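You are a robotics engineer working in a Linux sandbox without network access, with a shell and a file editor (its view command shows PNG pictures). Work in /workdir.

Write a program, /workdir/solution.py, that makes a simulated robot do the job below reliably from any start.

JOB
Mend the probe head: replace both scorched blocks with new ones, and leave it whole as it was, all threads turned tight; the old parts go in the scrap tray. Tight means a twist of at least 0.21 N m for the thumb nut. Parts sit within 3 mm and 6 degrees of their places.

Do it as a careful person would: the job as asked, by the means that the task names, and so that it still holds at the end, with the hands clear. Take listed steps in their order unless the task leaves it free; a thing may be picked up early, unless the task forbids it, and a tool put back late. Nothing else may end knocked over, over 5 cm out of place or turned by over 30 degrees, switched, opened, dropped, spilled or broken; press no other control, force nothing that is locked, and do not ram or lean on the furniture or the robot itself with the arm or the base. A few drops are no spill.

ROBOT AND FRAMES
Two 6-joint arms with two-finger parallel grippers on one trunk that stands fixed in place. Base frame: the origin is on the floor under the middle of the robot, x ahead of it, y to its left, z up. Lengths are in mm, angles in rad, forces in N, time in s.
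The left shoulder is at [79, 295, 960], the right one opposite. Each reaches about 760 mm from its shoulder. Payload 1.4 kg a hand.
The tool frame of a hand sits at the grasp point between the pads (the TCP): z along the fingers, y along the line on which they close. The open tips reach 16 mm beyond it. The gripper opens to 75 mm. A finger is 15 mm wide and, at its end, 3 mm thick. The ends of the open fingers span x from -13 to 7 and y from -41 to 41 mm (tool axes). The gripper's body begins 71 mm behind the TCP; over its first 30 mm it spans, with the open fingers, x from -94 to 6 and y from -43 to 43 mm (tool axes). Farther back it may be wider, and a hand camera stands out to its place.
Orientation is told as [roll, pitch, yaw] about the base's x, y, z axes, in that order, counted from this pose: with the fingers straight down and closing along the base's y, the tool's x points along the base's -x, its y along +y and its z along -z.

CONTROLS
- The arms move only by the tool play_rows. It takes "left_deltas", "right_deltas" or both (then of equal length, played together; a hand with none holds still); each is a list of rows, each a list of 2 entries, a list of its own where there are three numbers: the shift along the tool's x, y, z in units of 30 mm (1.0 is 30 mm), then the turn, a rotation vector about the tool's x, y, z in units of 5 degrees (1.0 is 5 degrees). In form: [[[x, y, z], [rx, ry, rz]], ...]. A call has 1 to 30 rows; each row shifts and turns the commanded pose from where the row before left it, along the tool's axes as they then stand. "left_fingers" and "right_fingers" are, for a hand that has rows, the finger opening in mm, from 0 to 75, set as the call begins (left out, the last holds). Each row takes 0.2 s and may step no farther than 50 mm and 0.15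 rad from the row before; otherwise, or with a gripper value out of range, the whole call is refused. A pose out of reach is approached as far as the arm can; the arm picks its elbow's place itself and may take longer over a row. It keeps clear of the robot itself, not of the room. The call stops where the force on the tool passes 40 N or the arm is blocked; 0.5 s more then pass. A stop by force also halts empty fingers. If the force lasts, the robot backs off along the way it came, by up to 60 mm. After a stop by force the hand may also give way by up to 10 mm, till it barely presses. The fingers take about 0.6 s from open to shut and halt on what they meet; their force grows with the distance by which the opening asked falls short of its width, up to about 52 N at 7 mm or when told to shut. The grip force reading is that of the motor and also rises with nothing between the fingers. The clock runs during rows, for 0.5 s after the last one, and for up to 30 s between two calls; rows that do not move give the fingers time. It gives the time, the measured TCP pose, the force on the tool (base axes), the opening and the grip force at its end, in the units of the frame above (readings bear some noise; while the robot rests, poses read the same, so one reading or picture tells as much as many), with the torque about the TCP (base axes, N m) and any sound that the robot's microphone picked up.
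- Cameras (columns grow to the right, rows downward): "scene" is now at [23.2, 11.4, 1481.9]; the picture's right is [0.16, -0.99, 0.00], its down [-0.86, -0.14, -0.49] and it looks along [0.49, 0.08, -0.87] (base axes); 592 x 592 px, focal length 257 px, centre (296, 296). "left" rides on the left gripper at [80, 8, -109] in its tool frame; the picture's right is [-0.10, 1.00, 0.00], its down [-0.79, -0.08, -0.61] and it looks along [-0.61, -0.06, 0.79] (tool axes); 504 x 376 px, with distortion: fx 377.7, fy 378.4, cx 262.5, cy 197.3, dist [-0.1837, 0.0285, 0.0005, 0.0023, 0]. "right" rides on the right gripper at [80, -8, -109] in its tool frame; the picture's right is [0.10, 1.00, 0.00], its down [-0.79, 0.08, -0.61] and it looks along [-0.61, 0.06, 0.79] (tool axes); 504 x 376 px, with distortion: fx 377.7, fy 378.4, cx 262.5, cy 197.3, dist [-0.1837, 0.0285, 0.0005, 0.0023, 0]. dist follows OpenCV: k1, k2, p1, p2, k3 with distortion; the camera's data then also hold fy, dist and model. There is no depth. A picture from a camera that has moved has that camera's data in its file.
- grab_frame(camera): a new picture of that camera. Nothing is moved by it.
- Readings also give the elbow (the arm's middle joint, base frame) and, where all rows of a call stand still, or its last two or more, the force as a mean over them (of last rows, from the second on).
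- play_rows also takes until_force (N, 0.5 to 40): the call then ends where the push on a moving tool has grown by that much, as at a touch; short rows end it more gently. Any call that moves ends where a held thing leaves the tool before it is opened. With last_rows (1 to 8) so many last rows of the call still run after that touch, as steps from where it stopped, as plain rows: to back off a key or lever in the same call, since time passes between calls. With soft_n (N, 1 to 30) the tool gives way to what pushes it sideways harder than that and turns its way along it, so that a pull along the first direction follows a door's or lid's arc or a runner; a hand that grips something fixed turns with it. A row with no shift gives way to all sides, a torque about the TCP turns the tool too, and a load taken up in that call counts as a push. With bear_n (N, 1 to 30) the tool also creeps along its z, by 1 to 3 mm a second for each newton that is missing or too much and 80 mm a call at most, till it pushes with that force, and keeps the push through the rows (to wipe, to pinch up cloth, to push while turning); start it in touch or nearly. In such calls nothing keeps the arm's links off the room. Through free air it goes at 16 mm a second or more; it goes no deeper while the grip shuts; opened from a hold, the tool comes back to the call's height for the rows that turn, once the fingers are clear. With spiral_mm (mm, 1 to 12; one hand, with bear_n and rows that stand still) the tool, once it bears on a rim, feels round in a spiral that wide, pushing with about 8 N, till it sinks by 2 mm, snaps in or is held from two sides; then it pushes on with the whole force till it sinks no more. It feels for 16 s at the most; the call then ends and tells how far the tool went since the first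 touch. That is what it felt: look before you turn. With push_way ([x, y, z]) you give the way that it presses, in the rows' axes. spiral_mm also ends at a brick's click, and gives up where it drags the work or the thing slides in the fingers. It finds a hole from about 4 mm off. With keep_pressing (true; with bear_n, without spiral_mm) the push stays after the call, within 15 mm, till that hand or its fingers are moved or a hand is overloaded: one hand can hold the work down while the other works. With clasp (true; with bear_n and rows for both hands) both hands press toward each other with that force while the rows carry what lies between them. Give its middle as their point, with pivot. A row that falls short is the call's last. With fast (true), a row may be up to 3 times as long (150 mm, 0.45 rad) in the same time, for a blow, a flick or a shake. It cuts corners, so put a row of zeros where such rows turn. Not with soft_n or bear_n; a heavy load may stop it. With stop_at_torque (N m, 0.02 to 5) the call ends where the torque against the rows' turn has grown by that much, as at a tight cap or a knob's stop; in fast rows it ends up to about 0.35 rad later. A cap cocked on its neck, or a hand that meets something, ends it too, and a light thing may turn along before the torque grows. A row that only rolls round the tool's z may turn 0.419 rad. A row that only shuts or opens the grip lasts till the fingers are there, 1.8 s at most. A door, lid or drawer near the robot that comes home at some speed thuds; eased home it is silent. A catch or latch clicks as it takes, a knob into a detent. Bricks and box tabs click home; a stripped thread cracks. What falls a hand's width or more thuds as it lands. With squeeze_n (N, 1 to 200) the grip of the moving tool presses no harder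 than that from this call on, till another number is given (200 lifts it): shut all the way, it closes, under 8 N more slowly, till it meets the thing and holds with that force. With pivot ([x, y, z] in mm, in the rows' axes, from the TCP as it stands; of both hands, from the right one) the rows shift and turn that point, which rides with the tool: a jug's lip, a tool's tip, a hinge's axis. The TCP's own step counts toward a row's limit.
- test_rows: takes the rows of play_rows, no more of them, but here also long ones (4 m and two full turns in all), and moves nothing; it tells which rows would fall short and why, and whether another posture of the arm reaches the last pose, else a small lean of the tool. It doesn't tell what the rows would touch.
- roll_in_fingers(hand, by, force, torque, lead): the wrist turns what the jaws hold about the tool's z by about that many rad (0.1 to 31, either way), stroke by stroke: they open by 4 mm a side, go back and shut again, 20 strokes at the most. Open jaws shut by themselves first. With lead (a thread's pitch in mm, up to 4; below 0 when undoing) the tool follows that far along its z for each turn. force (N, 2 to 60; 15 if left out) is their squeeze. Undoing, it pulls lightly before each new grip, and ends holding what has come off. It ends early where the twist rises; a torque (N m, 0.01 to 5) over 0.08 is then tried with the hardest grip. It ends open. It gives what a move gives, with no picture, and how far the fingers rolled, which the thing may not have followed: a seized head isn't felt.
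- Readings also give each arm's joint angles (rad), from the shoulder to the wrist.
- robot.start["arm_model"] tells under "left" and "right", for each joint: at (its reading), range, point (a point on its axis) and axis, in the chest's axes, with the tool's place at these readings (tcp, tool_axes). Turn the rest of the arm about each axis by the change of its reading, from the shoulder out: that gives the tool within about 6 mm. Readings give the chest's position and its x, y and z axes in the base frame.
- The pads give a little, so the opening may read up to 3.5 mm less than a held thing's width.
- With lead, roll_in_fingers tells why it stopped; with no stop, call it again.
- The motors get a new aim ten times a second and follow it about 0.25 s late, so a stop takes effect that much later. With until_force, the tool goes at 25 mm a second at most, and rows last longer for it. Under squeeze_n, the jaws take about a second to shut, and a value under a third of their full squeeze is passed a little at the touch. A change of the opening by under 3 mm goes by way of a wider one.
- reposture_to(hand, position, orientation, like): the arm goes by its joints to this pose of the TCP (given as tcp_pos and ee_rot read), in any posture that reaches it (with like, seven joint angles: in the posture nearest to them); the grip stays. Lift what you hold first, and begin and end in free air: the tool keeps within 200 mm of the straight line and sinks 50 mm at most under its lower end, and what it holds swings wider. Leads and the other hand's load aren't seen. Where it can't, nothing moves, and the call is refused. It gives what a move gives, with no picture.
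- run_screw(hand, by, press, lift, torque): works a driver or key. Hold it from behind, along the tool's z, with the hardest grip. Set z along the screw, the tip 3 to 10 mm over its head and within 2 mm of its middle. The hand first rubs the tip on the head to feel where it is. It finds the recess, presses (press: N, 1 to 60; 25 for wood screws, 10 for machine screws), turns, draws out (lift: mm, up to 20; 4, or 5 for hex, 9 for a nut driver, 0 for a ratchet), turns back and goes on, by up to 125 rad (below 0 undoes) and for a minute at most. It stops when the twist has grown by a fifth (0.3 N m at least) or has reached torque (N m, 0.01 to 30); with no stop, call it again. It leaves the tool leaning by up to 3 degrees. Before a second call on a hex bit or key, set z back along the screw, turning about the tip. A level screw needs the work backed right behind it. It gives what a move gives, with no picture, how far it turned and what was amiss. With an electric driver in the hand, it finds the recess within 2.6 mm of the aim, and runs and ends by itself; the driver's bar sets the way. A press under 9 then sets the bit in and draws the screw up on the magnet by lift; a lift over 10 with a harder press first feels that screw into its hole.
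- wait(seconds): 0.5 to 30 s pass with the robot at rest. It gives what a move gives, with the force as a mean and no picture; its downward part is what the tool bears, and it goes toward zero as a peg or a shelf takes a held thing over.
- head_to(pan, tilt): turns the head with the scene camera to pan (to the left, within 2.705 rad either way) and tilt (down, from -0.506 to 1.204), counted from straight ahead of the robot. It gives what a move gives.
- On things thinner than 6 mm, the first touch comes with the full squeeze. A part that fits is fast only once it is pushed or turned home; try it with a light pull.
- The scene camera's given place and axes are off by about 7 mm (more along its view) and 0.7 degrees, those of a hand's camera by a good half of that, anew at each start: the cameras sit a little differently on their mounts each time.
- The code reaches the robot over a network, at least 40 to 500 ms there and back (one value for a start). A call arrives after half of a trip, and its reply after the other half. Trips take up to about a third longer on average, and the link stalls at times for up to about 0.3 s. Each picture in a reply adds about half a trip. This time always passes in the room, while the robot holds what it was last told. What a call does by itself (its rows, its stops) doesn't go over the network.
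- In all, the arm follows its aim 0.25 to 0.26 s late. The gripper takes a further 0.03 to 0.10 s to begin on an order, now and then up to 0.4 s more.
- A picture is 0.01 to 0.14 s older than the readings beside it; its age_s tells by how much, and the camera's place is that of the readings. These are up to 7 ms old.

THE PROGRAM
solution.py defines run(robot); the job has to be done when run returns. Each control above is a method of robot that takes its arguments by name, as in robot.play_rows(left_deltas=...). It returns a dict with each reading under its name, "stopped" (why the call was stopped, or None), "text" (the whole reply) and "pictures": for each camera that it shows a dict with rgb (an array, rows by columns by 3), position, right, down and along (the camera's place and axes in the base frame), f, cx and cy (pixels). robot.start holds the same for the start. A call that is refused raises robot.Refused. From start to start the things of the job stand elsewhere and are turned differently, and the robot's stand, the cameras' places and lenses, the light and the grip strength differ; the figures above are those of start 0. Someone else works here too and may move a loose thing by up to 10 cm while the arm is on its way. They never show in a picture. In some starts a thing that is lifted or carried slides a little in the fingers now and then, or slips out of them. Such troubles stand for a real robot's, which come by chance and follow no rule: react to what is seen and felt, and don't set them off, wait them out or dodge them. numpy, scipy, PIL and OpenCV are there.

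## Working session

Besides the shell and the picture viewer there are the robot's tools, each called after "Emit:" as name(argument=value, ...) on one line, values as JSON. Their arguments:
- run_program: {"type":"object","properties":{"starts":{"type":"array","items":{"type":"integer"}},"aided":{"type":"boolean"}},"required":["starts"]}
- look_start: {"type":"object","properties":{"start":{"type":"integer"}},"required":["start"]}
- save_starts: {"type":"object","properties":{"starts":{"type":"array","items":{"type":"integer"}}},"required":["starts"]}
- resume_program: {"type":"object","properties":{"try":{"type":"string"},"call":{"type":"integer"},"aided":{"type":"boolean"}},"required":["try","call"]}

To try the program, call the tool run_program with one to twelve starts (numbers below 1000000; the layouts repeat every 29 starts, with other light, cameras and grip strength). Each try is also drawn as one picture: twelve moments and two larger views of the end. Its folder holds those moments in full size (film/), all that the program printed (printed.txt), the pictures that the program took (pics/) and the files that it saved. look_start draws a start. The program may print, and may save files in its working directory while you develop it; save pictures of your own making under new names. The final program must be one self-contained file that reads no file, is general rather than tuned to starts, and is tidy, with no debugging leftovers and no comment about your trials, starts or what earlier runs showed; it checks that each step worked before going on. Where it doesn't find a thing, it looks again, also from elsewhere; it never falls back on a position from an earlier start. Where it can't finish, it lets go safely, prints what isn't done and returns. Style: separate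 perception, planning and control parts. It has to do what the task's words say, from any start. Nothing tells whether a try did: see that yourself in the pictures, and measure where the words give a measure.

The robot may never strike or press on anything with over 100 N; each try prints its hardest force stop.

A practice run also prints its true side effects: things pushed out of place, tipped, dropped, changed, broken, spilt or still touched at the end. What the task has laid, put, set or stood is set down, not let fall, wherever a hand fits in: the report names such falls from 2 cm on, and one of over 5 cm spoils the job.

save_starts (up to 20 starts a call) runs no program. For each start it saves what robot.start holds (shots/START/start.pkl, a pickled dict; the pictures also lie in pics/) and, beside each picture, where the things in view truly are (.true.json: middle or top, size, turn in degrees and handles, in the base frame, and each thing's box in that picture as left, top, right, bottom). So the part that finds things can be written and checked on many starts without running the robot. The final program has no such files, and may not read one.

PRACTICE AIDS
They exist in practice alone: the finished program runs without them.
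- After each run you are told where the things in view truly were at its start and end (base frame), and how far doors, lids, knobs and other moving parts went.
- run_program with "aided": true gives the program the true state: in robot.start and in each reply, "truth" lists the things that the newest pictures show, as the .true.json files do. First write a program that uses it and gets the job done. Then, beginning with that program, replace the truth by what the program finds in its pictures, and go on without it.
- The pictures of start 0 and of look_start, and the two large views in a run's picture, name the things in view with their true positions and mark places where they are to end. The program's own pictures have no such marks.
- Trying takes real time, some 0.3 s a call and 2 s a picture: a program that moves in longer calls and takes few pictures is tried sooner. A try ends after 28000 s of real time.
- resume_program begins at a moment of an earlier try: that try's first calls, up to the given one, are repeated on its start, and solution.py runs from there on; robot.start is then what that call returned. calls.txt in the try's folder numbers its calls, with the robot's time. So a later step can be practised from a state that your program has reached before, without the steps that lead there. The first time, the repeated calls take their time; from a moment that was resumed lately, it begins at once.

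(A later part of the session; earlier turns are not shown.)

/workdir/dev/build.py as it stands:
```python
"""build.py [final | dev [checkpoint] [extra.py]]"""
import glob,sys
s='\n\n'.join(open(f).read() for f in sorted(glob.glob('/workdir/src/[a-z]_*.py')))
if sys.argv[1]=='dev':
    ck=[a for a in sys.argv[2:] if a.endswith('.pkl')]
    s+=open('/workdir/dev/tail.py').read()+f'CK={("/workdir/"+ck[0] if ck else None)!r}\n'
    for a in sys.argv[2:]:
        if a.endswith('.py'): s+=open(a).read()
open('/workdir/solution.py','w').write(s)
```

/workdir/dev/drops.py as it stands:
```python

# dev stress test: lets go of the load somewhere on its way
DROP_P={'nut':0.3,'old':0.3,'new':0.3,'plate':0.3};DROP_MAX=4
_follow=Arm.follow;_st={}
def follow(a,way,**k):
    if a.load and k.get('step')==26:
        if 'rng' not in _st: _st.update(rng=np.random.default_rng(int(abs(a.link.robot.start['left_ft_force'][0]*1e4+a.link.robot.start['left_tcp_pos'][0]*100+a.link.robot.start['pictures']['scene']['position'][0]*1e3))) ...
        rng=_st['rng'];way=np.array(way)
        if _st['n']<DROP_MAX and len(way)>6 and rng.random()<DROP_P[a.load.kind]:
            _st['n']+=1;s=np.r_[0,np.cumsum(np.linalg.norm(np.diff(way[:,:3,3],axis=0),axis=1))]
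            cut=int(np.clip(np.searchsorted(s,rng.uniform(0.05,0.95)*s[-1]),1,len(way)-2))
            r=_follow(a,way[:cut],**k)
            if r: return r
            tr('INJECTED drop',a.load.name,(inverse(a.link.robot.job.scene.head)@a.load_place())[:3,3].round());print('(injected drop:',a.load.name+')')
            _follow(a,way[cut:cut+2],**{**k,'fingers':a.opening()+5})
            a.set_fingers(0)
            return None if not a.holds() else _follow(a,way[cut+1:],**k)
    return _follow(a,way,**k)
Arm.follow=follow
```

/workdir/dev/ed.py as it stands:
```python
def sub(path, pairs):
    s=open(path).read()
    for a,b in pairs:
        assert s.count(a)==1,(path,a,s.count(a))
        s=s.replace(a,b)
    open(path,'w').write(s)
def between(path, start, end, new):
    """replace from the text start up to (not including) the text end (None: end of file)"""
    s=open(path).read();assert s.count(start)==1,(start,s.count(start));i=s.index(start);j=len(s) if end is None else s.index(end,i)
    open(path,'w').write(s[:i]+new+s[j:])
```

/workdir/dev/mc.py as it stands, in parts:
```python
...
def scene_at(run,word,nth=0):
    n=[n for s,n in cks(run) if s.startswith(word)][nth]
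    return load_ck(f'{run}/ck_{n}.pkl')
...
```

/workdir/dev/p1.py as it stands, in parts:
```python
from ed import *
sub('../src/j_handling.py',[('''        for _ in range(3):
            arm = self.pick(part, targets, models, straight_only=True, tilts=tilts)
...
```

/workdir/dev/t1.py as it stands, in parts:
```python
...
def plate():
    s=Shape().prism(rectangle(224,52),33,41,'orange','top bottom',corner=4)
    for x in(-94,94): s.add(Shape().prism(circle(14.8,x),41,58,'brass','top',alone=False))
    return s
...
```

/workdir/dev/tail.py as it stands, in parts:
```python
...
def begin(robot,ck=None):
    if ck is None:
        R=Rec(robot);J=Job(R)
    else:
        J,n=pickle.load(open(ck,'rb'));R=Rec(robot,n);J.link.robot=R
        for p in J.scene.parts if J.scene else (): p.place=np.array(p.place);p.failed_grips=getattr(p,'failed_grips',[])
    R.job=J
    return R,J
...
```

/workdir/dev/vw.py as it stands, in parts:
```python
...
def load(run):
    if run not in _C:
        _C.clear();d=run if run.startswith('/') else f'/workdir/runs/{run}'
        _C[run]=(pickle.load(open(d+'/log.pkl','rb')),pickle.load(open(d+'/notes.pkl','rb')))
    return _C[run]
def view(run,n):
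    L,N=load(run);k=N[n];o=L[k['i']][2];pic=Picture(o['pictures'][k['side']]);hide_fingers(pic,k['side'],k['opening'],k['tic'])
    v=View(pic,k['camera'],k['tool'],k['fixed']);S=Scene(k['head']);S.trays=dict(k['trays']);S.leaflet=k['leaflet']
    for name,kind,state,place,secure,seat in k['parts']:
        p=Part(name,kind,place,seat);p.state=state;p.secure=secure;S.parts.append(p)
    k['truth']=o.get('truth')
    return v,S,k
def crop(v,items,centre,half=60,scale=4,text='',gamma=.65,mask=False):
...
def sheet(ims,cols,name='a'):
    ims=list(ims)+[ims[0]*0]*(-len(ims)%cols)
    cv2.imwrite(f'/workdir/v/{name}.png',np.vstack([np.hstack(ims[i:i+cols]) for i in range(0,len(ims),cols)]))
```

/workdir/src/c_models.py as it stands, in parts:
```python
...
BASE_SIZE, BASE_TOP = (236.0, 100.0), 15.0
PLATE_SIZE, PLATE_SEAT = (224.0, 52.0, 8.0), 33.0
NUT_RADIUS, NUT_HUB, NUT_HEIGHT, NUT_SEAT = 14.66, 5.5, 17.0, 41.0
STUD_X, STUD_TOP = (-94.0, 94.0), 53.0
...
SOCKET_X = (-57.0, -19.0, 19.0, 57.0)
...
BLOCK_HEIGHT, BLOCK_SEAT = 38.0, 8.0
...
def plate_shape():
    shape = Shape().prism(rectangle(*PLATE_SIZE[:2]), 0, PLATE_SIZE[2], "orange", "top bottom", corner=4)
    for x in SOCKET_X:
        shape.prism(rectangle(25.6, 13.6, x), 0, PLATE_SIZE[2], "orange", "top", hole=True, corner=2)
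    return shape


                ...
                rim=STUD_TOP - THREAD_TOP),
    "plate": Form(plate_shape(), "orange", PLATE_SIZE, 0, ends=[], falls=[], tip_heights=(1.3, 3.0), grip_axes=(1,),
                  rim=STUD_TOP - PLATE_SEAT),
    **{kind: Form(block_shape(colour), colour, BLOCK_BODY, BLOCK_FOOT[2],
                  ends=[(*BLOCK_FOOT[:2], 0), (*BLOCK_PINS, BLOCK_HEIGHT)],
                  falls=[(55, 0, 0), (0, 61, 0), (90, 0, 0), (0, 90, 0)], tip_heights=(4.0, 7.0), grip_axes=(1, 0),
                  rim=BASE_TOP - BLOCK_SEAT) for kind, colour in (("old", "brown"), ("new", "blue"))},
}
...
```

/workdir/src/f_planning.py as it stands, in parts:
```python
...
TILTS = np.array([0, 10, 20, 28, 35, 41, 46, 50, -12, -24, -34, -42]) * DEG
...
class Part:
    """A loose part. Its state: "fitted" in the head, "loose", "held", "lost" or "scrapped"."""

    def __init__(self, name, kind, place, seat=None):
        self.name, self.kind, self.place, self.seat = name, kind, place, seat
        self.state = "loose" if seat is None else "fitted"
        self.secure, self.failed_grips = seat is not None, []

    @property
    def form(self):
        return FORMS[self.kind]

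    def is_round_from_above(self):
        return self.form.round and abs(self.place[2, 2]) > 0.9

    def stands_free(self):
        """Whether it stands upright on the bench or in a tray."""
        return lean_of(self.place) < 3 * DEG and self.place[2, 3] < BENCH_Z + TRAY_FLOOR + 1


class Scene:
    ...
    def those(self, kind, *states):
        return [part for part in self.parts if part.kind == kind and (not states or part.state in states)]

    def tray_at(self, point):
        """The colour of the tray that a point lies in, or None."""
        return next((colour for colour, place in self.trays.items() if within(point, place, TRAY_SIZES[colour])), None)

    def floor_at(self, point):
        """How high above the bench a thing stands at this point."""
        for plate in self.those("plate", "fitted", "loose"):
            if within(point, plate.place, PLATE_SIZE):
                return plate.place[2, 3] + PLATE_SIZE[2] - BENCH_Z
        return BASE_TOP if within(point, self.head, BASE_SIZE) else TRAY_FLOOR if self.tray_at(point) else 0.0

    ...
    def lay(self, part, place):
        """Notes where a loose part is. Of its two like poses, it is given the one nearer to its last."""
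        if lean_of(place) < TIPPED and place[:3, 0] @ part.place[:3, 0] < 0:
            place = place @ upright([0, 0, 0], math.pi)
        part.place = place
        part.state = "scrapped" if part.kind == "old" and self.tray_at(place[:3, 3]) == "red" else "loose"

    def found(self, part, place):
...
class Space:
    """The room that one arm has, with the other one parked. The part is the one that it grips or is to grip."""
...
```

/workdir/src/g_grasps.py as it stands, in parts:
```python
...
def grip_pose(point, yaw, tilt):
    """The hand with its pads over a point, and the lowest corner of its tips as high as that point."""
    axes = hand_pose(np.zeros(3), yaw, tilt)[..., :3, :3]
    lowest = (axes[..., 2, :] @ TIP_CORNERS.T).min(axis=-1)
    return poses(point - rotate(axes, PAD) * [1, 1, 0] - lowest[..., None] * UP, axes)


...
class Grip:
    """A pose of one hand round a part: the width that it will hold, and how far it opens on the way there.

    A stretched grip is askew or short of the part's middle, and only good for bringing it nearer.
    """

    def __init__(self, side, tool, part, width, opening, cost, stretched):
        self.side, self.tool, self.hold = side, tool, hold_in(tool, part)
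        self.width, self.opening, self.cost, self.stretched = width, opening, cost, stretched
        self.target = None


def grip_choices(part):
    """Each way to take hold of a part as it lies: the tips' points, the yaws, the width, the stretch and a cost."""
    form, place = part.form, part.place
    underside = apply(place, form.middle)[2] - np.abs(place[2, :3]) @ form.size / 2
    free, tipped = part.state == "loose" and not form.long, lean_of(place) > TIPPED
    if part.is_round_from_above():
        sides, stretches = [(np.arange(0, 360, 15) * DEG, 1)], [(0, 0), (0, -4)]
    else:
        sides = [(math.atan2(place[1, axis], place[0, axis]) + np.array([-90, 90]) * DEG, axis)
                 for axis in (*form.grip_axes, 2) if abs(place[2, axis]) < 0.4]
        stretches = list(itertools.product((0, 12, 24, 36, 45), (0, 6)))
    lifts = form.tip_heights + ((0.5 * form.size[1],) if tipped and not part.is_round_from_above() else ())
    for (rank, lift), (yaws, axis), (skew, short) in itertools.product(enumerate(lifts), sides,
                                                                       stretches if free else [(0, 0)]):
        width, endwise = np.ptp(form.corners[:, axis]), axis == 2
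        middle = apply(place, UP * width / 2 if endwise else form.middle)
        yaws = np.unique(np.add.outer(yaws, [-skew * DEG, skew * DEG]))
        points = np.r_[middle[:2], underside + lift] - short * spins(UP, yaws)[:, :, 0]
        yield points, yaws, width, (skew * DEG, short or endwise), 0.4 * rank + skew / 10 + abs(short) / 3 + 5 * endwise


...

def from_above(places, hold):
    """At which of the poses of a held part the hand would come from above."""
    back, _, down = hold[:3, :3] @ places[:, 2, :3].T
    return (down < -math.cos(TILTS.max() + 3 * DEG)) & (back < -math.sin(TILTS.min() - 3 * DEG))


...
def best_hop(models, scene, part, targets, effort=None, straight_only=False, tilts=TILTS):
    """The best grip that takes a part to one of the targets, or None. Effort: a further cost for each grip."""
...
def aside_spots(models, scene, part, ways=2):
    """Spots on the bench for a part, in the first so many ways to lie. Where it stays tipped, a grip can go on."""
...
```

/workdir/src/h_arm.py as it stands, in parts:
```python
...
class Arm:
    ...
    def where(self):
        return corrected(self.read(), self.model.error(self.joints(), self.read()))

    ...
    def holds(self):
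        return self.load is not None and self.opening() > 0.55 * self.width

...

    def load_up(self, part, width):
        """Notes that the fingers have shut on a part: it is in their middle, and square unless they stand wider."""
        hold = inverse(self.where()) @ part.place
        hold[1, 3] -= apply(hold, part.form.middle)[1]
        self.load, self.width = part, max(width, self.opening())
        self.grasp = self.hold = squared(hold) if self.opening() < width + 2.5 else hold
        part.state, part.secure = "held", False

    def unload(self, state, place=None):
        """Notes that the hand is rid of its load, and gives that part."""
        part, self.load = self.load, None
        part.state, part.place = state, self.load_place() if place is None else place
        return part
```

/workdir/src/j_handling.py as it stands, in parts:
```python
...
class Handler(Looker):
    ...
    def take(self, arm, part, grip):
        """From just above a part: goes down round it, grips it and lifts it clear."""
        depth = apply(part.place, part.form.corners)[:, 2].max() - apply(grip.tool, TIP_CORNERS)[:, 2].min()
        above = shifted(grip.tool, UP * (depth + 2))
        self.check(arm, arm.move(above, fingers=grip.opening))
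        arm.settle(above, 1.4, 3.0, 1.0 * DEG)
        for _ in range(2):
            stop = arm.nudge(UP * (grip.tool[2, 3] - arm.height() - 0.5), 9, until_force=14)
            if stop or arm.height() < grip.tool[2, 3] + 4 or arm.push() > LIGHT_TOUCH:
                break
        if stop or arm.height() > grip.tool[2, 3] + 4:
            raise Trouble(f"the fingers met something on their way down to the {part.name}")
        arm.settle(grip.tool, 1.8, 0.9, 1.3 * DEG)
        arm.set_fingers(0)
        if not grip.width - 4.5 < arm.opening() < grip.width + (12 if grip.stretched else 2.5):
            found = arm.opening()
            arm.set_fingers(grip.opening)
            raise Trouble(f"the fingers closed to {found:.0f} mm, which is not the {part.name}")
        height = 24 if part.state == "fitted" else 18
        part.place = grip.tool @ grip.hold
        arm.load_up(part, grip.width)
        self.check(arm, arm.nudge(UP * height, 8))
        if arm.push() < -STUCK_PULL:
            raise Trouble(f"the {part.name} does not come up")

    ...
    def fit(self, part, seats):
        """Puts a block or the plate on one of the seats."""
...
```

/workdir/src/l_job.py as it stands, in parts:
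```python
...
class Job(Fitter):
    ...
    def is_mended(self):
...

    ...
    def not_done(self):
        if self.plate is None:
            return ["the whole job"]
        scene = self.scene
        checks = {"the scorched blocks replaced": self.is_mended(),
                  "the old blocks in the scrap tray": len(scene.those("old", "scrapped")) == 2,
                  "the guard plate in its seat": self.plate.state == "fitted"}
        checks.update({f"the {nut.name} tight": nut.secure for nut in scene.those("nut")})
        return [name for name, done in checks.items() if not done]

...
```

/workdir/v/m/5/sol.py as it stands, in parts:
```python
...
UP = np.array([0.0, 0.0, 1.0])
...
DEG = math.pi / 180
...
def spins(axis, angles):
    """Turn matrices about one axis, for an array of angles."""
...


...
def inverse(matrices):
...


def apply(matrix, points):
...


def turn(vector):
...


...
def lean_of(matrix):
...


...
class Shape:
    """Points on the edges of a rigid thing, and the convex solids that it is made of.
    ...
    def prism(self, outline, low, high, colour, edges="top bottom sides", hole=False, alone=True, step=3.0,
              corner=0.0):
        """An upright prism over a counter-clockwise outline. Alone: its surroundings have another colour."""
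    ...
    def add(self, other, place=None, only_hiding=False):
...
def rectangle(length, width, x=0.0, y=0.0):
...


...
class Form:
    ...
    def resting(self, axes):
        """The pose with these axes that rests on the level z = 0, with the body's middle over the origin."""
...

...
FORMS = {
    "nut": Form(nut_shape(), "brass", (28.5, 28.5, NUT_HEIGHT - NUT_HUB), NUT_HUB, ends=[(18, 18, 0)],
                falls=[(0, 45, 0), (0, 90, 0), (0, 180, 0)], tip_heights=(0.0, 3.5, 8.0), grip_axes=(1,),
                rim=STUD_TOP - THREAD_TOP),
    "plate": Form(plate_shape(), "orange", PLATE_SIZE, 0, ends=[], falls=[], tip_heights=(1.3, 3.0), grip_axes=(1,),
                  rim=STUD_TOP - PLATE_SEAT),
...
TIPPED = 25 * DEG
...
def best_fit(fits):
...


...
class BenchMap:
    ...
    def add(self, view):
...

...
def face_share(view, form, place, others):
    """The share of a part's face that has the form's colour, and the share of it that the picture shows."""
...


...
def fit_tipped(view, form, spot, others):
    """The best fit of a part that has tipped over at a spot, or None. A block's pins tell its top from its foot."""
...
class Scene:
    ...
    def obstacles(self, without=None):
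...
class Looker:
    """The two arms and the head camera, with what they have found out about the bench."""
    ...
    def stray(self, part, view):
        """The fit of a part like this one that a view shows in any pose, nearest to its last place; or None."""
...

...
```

```bash
cd /workdir/dev && cp -r ../src ../old/src_028 && cat > a_tmp.py <<'E'
from ed import *
between('../src/g_grasps.py','def grip_choices(part):','def from_above(','''def body_choices(part, tilts):
    """Each way to take a nut or a block as it lies: the hand's poses, the width, the skew, the stretch and a cost."""
    form, place = part.form, part.place
    underside = apply(place, form.middle)[2] - np.abs(place[2, :3]) @ form.size / 2
    if part.is_round_from_above():
        sides, stretches, lifts = [(np.arange(0, 360, 15) * DEG, 1)], [(0, 0), (0, -4)], form.tip_heights
    else:
        sides = [(math.atan2(place[1, axis], place[0, axis]) + np.array([-90, 90]) * DEG, axis)
                 for axis in (*form.grip_axes, 2) if abs(place[2, axis]) < 0.4]
        stretches = list(itertools.product((0, 12, 24, 36, 45), (0, 6)))
        lifts = form.tip_heights + (0.5 * form.size[1],) * (lean_of(place) > TIPPED)
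    stretches = stretches if part.state == "loose" else [(0, 0)]
    for (rank, lift), (yaws, axis), (skew, short) in itertools.product(enumerate(lifts), sides, stretches):
        width, endwise = np.ptp(form.corners[:, axis]), axis == 2
        middle = apply(place, UP * width / 2 if endwise else form.middle)
        yaws = np.unique(np.add.outer(yaws, [-skew * DEG, skew * DEG]))
        points = np.r_[middle[:2], underside + lift] - short * spins(UP, yaws)[:, :, 0]
        yield (grip_pose(points[:, None], yaws[:, None], tilts), width, skew * DEG, bool(skew or short or endwise),
               0.4 * rank + skew / 10 + abs(short) / 3 + 5 * endwise)


def plate_choices(plate, tilts):
    """The like for the plate, with the hand leaning as it does: across it, or with one finger in a window."""
    rail = (PLATE_SIZE[1] - WINDOW_SIZE[1]) / 2
    spots = [(0, 0)] + list(itertools.product(SOCKET_X, (0, -1, 1))) * (plate.state == "loose")
    for (rank, lift), (x, way) in itertools.product(enumerate(plate.form.tip_heights), spots):
        point, yaws = np.array([x, way * (PLATE_SIZE[1] - rail) / 2, lift]), np.array([[0], [math.pi]])
        yield (plate.place @ grip_pose(point, yaws, tilts[tilts >= 0] if way else tilts),
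               rail if way else PLATE_SIZE[1], 0, bool(x), 0.4 * rank + 2 * bool(x) + abs(x) / 30 + abs(way))


def grips(model, scene, part, tilts=TILTS):
    """The grips that one arm can take on a part, the best first."""
    found, choices = [], plate_choices if part.kind == "plate" else body_choices
    for tools, width, skew, stretched, extra in choices(part, np.array(tilts)):
        tools = tools.reshape(-1, 4, 4)
        for play, narrow in ((12.0, 0.0), (6.0, 0.7)):
            opening = width + play + 20 * math.sin(skew)
            costs = Space(model, scene, opening, part, width=width).costs(tools) + extra + narrow
            found += [Grip(model.side, tool, part, width, opening, cost, stretched)
                      for tool, cost in zip(tools[np.isfinite(costs)], costs[np.isfinite(costs)])]
            tools = tools[~np.isfinite(costs)]
    return sorted(found, key=lambda grip: grip.cost)


''')
sub('../src/g_grasps.py',[("    A stretched grip is askew or short of the part's middle, and only good for bringing it nearer.","    A stretched grip is askew or off the part's middle, and only good for moving it on the bench.")])
sub('../src/c_models.py',[('PLATE_SIZE, PLATE_SEAT = (224.0, 52.0, 8.0), 33.0','PLATE_SIZE, WINDOW_SIZE, PLATE_SEAT = (224.0, 52.0, 8.0), (25.6, 13.6), 33.0'),
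 ('rectangle(25.6, 13.6, x)','rectangle(*WINDOW_SIZE, x)'),
 ('''falls=[], tip_heights=(1.3, 3.0), grip_axes=(1,),
                  rim=STUD_TOP - PLATE_SEAT),''','''falls=[], tip_heights=(1.3, 3.0, 4.5),
                  grip_axes=(1,), rim=STUD_TOP - PLATE_SEAT),''')])
sub('../src/h_arm.py',[('''    def load_up(self, part, width):
        """Notes that the fingers have shut on a part: it is in their middle, and square unless they stand wider."""
        hold = inverse(self.where()) @ part.place
        hold[1, 3] -= apply(hold, part.form.middle)[1]
''','''    def load_up(self, part, width, off_middle=0.0):
        """Notes that the fingers have shut on a part. They centre it, and square it unless they stand wider."""
        hold = inverse(self.where()) @ part.place
        hold[1, 3] += off_middle - apply(hold, part.form.middle)[1]
'''),
('''        part, self.load = self.load, None
        part.state,''','''        part, part.fell, self.load = self.load, not self.holds(), None
        part.state,''')])
sub('../src/h_arm.py',[('''        part, part.fell, self.load = self.load, not self.holds(), None
''','''        self.load.fell = not self.holds()
        part, self.load = self.load, None
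''')])
sub('../src/j_handling.py',[('arm.load_up(part, grip.width)','arm.load_up(part, grip.width, apply(grip.hold, part.form.middle)[1])')])
sub('../src/f_planning.py',[('self.secure, self.failed_grips = seat is not None, []','self.secure, self.fell, self.failed_grips = seat is not None, False, []'),
('''    """A loose part. Its state: "fitted" in the head, "loose", "held", "lost" or "scrapped"."""''','''    """A loose part. Its state: "fitted" in the head, "loose", "held", "lost", or set down in the tray: "scrapped"."""'''),
('''        part.state = "scrapped" if part.kind == "old" and self.tray_at(place[:3, 3]) == "red" else "loose"
''','''        part.state = "scrapped" if self.is_in_scrap(part) and not part.fell else "loose"
'''),
('''    def floor_at(self, point):''','''    def is_in_scrap(self, part):
        return part.kind == "old" and self.tray_at(part.place[:3, 3]) == "red"

    def floor_at(self, point):''')])
sub('../src/l_job.py',[('''len(scene.those("old", "scrapped")) == 2,''','''sum(map(scene.is_in_scrap, scene.those("old", "loose", "scrapped"))) == 2,''')])
sub('../src/l_job.py',[('''        checks = {"the scorched blocks replaced": self.is_mended(),
                  "the old blocks in the scrap tray": sum(map(scene.is_in_scrap, scene.those("old", "loose", "scrapped"))) == 2,
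''','''        scrap = [block for block in scene.those("old", "loose", "scrapped") if scene.is_in_scrap(block)]
        checks = {"the scorched blocks replaced": self.is_mended(),
                  "the old blocks in the scrap tray": len(scrap) == 2,
''')])
sub('tail.py',[("p.failed_grips=getattr(p,'failed_grips',[])","p.failed_grips=getattr(p,'failed_grips',[]);p.fell=getattr(p,'fell',False)")])
E
python a_tmp.py && grep -n "STEP stand the guard" ../runs/027_start16[58]/trace.txt | awk 'NR==1||NR==6' && cat > a_tmp.py <<'E'
from mc import *
for run in ('027_start165','027_start168'):
    J=scene_at('/workdir/runs/'+run,'stand the guard');S=J.scene;p=J.plate
    for q in S.parts:q.fell=False
    t=time.time()
    for m in J.models:
        G=grips(m,S,p);print(run,m.side,len(G),[(round(g.cost,1),round(g.width),round(g.opening),inverse(g.hold)[:3,3].round()) for g in G[:3]])
    g=best_hop(J.models,S,p,aside_spots(J.models,S,p,1));print(g and (g.side,g.cost,(inverse(S.head)@g.target)[:3,3]),time.time()-t)
E
tail -5 mc.py; python a_tmp.py
```

```text
../runs/027_start165/trace.txt:176:STEP stand the guard plate on the bench from call 172 t 392.2
../runs/027_start168/trace.txt:173:STEP stand the guard plate on the bench from call 152 t 337.5
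        J,part,run,s=c;L=inverse(J.scene.head)@part.place;t0=time.time()
        d=f'{seed} {run[-8:]} {apply(L,part.form.middle).round()} lean {lean_of(part.place)/DEG:.0f} yaw {math.atan2(L[1,1],L[0,1])/DEG:.0f} pushed {s} tray {J.scene.tray_at(part.place[:3,3])}'
        h=recover(J,part);tot+=1;bad+=any('FAIL' in x for x in h)
        print(d,h,f'{time.time()-t0:.0f}s',flush=True)
    print('BAD',bad,'of',tot)
027_start165 left 50 [(np.float64(4.5), 19, 31, array([-20., -16.,  21.])), (np.float64(4.6), 19, 31, array([-22., -16.,  21.])), (np.float64(4.6), 19, 31, array([ 16., -16.,  21.]))]
027_start165 right 111 [(np.float64(4.5), 19, 31, array([-20., -16.,  21.])), (np.float64(4.5), 19, 31, array([-18., -16.,  21.])), (np.float64(4.5), 19, 31, array([ 18., -16.,  21.]))]
('left', np.float64(4.748241070949241), array([45., 96.,  0.])) 3.5304982662200928
027_start168 left 9 [(np.float64(6.1), 19, 31, array([-28., -16.,  17.])), (np.float64(6.1), 19, 31, array([-27., -16.,  17.])), (np.float64(6.5), 19, 31, array([-28., -16.,  18.]))]
027_start168 right 366 [(np.float64(0.1), 52, 64, array([-1.,  0., 19.])), (np.float64(0.1), 52, 64, array([ 1.,  0., 19.])), (np.float64(0.1), 52, 64, array([ 3., -0., 19.]))]
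('right', np.float64(0.14447445169659506), array([-300.,  144.,   -0.])) 3.654914379119873
```

```bash
cd /workdir/dev && cat > a_tmp.py <<'E'
from vw import *
import sys
extra=sys.argv[1]=='1'
if extra:
    for k in ('old','new'):
        f=FORMS[k];f.rests+= [f.resting(turn(np.array(x)*DEG)) for x in ((120,0,0),)]
out={}
for s in (165,166,167,169,170,171,172,173,174,175,178):
    run=f'027_start{s}';L,N=load(run);cnt=0
    for n in sorted(N):
        k=N[n]
        lost=[p for p in k['parts'] if p[2]=='lost' and p[1] in('old','new')]
        if not lost or 'search' not in k['caller'] or (s==170 and n>292): continue
        v,S,k=view(run,n);part=[p for p in S.parts if p.name==lost[0][0]][0]
        J=Looker.__new__(Looker);J.scene=S
        f=J.stray(part,v)
        if f: 
            Lc=inverse(S.head)@f.place;print(s,n,part.kind,apply(Lc,part.form.middle).round(),round(lean_of(Lc)/DEG),Lc[:2,2].round(1),round(f.support,2),flush=True)
E
(python a_tmp.py 0 > ../v/t0.txt & python a_tmp.py 1 > ../v/t1.txt; wait); wc -l ../v/t0.txt; diff ../v/t0.txt ../v/t1.txt; grep -c . ../v/t1.txt; awk '{print $1}' ../v/t0.txt | uniq -c | tr '\n' ' '
```

```text
Still running in the background as job /tmp/bash_jobs.1000/507aef1b8748 (pid 12188).
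```

```bash
cat /tmp/bash_jobs.1000/507aef1b8748/stdout | head -60; cat /tmp/bash_jobs.1000/507aef1b8748/rc; wc -l /workdir/v/t?.txt
```

```text
98 ../v/t0.txt
9c9
< 167 201 old [  89. -102.   25.] 61 [-0.4 -0.8] 0.29
---
> 167 201 old [  86. -102.   24.] 120 [0.4 0.8] 0.85
43c43
< 171 199 old [-228.  -34.   18.] 55 [0.3 0.8] 0.66
---
> 171 199 old [-229.  -36.   20.] 120 [0.3 0.8] 0.66
64,67c64,67
< 173 253 new [  52. -137.   22.] 55 [0.  0.8] 0.56
< 173 256 new [  53. -137.   20.] 90 [-0. -1.] 0.66
< 173 259 new [  59. -136.   23.] 90 [1.  0.1] 0.76
< 173 262 new [  53. -138.   20.] 90 [-0. -1.] 0.64
---
> 173 253 new [  52. -138.   24.] 120 [-0.  -0.9] 0.73
> 173 256 new [  54. -139.   24.] 120 [ 0.  -0.9] 0.81
> 173 259 new [  53. -139.   24.] 120 [ 0.  -0.9] 0.99
> 173 262 new [  53. -139.   24.] 120 [-0.  -0.9] 0.84
86c86
< 175 216 old [-264.    0.   18.] 55 [0.6 0.5] 0.7
---
> 175 216 old [-265.   -0.   20.] 120 [-0.6 -0.6] 0.7
98
      6 165      11 167      20 169       5 170       2 171      14 172      16 173       9 174       9 175       6 178 0
  98 /workdir/v/t0.txt
  98 /workdir/v/t1.txt
 196 total
```

```bash
cd /workdir/dev && cat > a_tmp.py <<'E'
from vw import *
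ims=[]
for s,ns,name in ((170,(277,280,286),'spare block 2'),(173,(256,259,262),None)):
  for n in ns:
    v,S,k=view(f'027_start{s}',n)
    part=[p for p in S.parts if p.name==name or (name is None and p.state=='lost')][0];f=part.form
    spot=apply(S.head,[-141,-132,0] if s==170 else [53,-139,0]);others=S.obstacles(part);res=[];fits={}
    for fall in ((55,0,0),(90,0,0),(108,0,0),(117,0,0),(126,0,0),(135,0,0),(0,105,0)):
        f.rests=[None,f.resting(turn(np.array(fall)*DEG))];fit=fit_tipped(v,f,spot,others);fits[fall]=fit
        res.append((fall[:2],fit and (round(fit.support,2),round(fit.rise,1))))
    print(s,n,str(res).replace('np.float64',''))
    b=fits[(117,0,0)] or best_fit(fits.values())
    if b:
        sh=Shape().add(f.shape).prism(rectangle(22,14),0,7,'dark').prism(rectangle(21,9),22,38,'dark','top')
        ims.append(crop(v,[(sh,b.place,(0,255,0))],apply(b.place,f.middle),half=75,scale=2,text=f'{s} {n} {lean_of(b.place)/DEG:.0f}'))
sheet(ims,3)
E
timeout 500 python a_tmp.py
```

```text
170 277 [((55, 0), ((0.7), (1.6))), ((90, 0), ((0.65), (1.6))), ((108, 0), ((0.8), (0.7))), ((117, 0), ((0.62), (1.2))), ((126, 0), ((0.63), (1.2))), ((135, 0), ((0.56), (0.5))), ((0, 105), ((0.64), (-0.7)))]
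170 280 [((55, 0), ((0.66), (1.4))), ((90, 0), ((0.53), (1.4))), ((108, 0), ((0.81), (1.7))), ((117, 0), ((0.64), (2.4))), ((126, 0), ((0.58), (1.3))), ((135, 0), ((0.55), (1.2))), ((0, 105), ((0.6), (0.7)))]
170 286 [((55, 0), ((0.66), (-0.6))), ((90, 0), ((0.51), (-0.0))), ((108, 0), ((0.55), (-0.8))), ((117, 0), ((0.48), (-0.8))), ((126, 0), ((0.38), (-0.7))), ((135, 0), None), ((0, 105), ((0.47), (-0.0)))]
173 256 [((55, 0), ((0.79), (1.5))), ((90, 0), ((0.73), (1.1))), ((108, 0), ((0.94), (0.4))), ((117, 0), ((0.88), (1.3))), ((126, 0), ((0.78), (1.9))), ((135, 0), ((0.63), (1.3))), ((0, 105), ((0.73), (-0.3)))]
173 259 [((55, 0), ((0.74), (1.3))), ((90, 0), ((0.76), (1.3))), ((108, 0), ((1.09), (0.3))), ((117, 0), ((1.06), (1.4))), ((126, 0), ((0.86), (1.3))), ((135, 0), ((0.74), (0.5))), ((0, 105), ((0.93), (-0.2)))]
173 262 [((55, 0), ((0.78), (1.5))), ((90, 0), ((0.7), (0.7))), ((108, 0), ((0.92), (0.5))), ((117, 0), ((0.87), (1.4))), ((126, 0), ((0.76), (1.8))), ((135, 0), ((0.58), (1.1))), ((0, 105), ((0.77), (-0.5)))]
```

View /workdir/v/a.png

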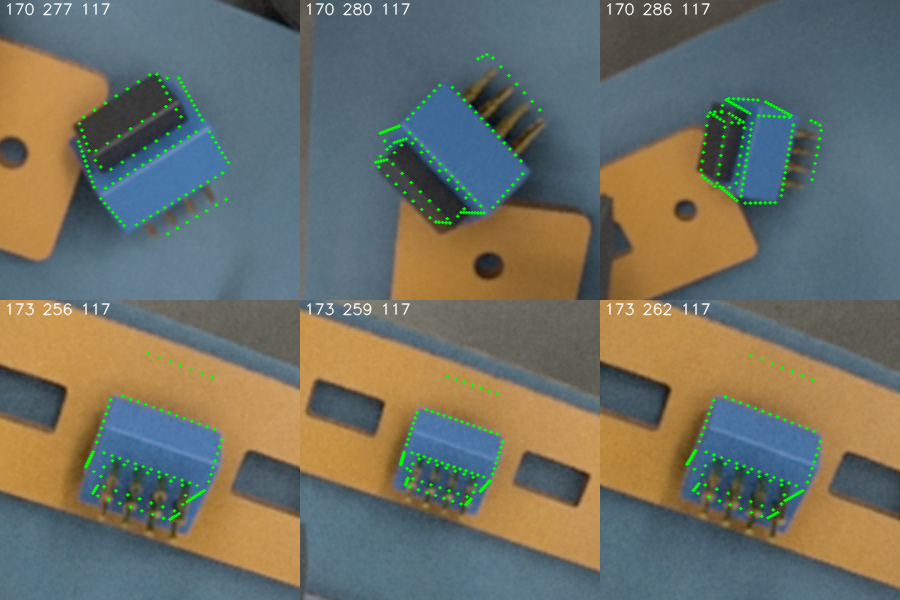

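```bash
cd /workdir/dev && cat > a_tmp.py <<'E'
from ed import *
sub('../src/c_models.py',[('''                  falls=[(55, 0, 0), (0, 61, 0), (90, 0, 0), (0, 90, 0)], tip_heights=(4.0, 7.0), grip_axes=(1, 0),
                  rim=BASE_TOP - BLOCK_SEAT) for kind, colour in (("old", "brown"), ("new", "blue"))},''','''                  falls=[(55, 0, 0), (0, 61, 0), (90, 0, 0), (0, 90, 0), (108, 0, 0)], tip_heights=(4.0, 7.0),
                  grip_axes=(1, 0), rim=BASE_TOP - BLOCK_SEAT) for kind, colour in (("old", "brown"), ("new", "blue"))},''')])
E
python a_tmp.py && cat > a_tmp.py <<'E'
from vw import *
pl=None
for s,n in ((170,277),(170,280),(170,283),(170,286),(167,201),(171,199),(175,216)):
    v,S,k=view(f'027_start{s}',n)
    part=[p for p in S.parts if (p.name=='spare block 2' if s==170 else p.state=='lost')][0];f=part.form
    J=Looker.__new__(Looker);J.scene=S;t=time.time()
    fit=J.stray(part,v)
    print(s,n,fit and (apply(inverse(S.head)@fit.place,f.middle).round(),round(lean_of(fit.place)/DEG),round(fit.support,2)),round(time.time()-t))
    if n==280: pl=fit.place
    if n in (283,286):
        others=S.obstacles(part);shape=Shape().add(f.shape).add(others,inverse(pl),only_hiding=True)
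        r=v.fit(shape,pl,(4,4,1.2),(.3*DEG,.3*DEG,6*DEG));print('   near',r.support,r.count,face_share(v,f,r.place,others))
E
timeout 500 python a_tmp.py
```

```text
170 277 (array([-148., -126.,   14.]), 108, np.float64(0.75)) 3
170 280 (array([-143., -131.,   14.]), 108, np.float64(0.76)) 3
170 283 None 6
   near 0.4734588745319364 32.19520346817168 (np.float64(0.07407407407407407), np.float64(1.0))
170 286 (array([-140., -130.,   14.]), 55, np.float64(0.62)) 3
   near 0.5411431394979641 41.66802174134324 (np.float64(1.0), np.float64(1.0))
167 201 (array([  89., -102.,   25.]), 61, np.float64(0.29)) 8
171 199 (array([-230.,  -36.,   18.]), 108, np.float64(0.66)) 3
175 216 (array([-264.,    0.,   18.]), 55, np.float64(0.7)) 4
```

```bash
cd /workdir && python dev/build.py dev && cp solution.py v/sol_a.py && cd dev && (SOL=/workdir/v/sol_a.py timeout 400 python mock.py 0 | tail -3 & SOL=/workdir/v/sol_a.py timeout 400 python mock.py 23 | tail -3; wait); cd .. && python dev/build.py dev runs/027_start165/ck_172.pkl; grep -n STEP runs/027_start170/trace.txt | sed -n 9,16p; grep -n -A1 "INJECTED" runs/027_start175/trace.txt | cut -c1-100 | head -6; grep -n STEP runs/027_start175/trace.txt | sed -n 5,11p
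```

```text
END t 706 calls 340 pics 56
   nutA [-94   0  41] T0.42 | nutB [94  0 41] T0.42 | plate [ 0  0 33] | b0 RED | b1 [-19   0   8] | b2 RED | b3 [57  0  8] | spare [-57   0   8] | spare [19  0  8]
cpu 55
END t 897 calls 423 pics 67
   nutA [-94   0  41] T0.42 | nutB [94  0 41] T0.46 | plate [ 0  0 33] | b0 RED | b1 [-19   0   8] | b2 RED | b3 [57  0  8] | spare [19  0  8] | spare [-57   0   8]
cpu 59
203:STEP find the spare blocks from call 201 t 402.1
208:STEP fit the spare block 1 from call 205 t 419.1
244:STEP fit the spare block 2 from call 239 t 460.0
279:STEP find the spare block 2 from call 271 t 517.1
294:STEP stand the spare block 2 on the bench from call 280 t 541.4
299:STEP find the spare block 2 from call 283 t 555.4
310:STEP stand the spare block 2 on the bench from call 289 t 575.5
315:STEP find the spare block 2 from call 292 t 586.6
170:INJECTED drop block from socket 1 [-127.   27.   80.]
171-[175] t=340 l travel<put_down<scrap<traced n=1 f=28 tcp [-133.3   28.8  106.6] lag [ 2.4  2.1 -0
--
216:INJECTED drop block from socket 3 [-266.   -2.   87.]
217-[211] t=420 l travel<put_down<scrap<traced n=3 f=28 tcp [-266.2   -0.7   94.9] lag [-0.2 -0.1 -1
--
158:STEP find the scorched blocks from call 162 t 316.2
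161:STEP scrap the block from socket 1 from call 165 t 319.7
174:STEP find the block from socket 1 from call 176 t 340.7
185:STEP scrap the block from socket 1 from call 182 t 354.6
207:STEP scrap the block from socket 3 from call 201 t 396.5
221:STEP find the block from socket 3 from call 213 t 423.6
236:STEP find the spare blocks from call 222 t 446.3
```

Emit:
resume_program(try="027_start165", call=172)

```text
start 165: the program ran to its end; ended at 1047 s after 387 calls; force stops 0; side effects: none; picture: runs/029_start165/film.png
truly, at the start (base frame, mm): guard plate middle [460.0, 35.0, 757.0], turned -45.0 degrees; probe block middle [560.0, -141.0, 743.0], turned 14.0 degrees; probe block middle [446.0, 49.0, 747.0], turned -45.0 degrees; probe block middle [621.0, -103.0, 743.0], turned 138.0 degrees; probe block middle [500.0, -5.0, 747.0], turned -45.0 degrees; thumb nut middle [393.0, 102.0, 769.0], turned -45.0 degrees; thumb nut middle [526.0, -31.0, 769.0], turned -45.0 degrees; scorched block middle [419.0, 76.0, 747.0], turned -45.0 degrees; scorched block middle [473.0, 22.0, 747.0], turned -45.0 degrees; scrap tray top [286.0, 144.0, 724.0], turned -31.0 degrees; leaflet middle [526.0, 279.0, 853.0], turned -40.0 degrees; scrap tray middle [286.0, 144.0, 735.0], turned -31.0 degrees; green spares tray middle [591.0, -134.0, 728.0], turned -76.0 degrees
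truly, at the end (base frame, mm): guard plate middle [460.0, 35.0, 757.0], turned -45.0 degrees; probe block middle [473.0, 22.0, 747.0], turned -45.0 degrees; probe block middle [446.0, 49.0, 747.0], turned -45.0 degrees; probe block middle [419.0, 76.0, 747.0], turned 135.0 degrees; probe block middle [500.0, -5.0, 747.0], turned -45.0 degrees; thumb nut middle [393.0, 102.0, 769.0], turned -136.0 degrees; thumb nut middle [526.0, -31.0, 769.0], turned 31.0 degrees; scorched block middle [292.0, 120.0, 743.0], turned 44.0 degrees; scorched block middle [295.0, 171.0, 743.0], turned -78.0 degrees; scrap tray top [286.0, 144.0, 724.0], turned -31.0 degrees; scrap tray middle [286.0, 144.0, 735.0], turned -31.0 degrees; leaflet middle [526.0, 279.0, 853.0], turned -40.0 degrees; mailer right outer wall middle [-18.0, 499.0, 721.0], turned to 0.0 degrees (shut 90.0, open 0.0); mailer right front ear middle [-88.0, 439.0, 721.0], turned to -0.0 degrees (shut 90.0, open 0.0); mailer right lid wing middle [100.0, 643.0, 721.0], turned to 0.0 degrees (shut 90.0, open 0.0)
truly, parts that move: mailer right outer wall turns from 90 (shut) to 0 (open) degrees: 0 at the start, 0 to 0 on the way, 0 at the end; mailer right back ear turns from 90 (shut) to 0 (open) degrees: 0 at the start, 0 to 0 on the way, 0 at the end; mailer right front ear turns from 90 (shut) to 0 (open) degrees: -0 at the start, -0 to -0 on the way, -0 at the end; mailer right lid wing turns from 90 (shut) to 0 (open) degrees: 0 at the start, 0 to 0 on the way, 0 at the end; mailer right inner wall turns from 90 (shut) to 0 (open) degrees: 0 at the start, 0 to 0 on the way, 0 at the end; mailer right wall top turns from 90 (shut) to 0 (open) degrees: 0 at the start, 0 to 0 on the way, 0 at the end
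The probe head is mended.
```

```bash
cd /workdir && sed -e "s/^DROP_P=.*/DROP_P={'nut':0.0,'old':0.4,'new':0.0,'plate':0.75};DROP_MAX=3/" dev/drops.py > dev/drops2.py && python dev/build.py dev dev/drops2.py && grep -n "^DROP_P" solution.py
```

```text
2741:DROP_P={'nut':0.0,'old':0.4,'new':0.0,'plate':0.75};DROP_MAX=3
```

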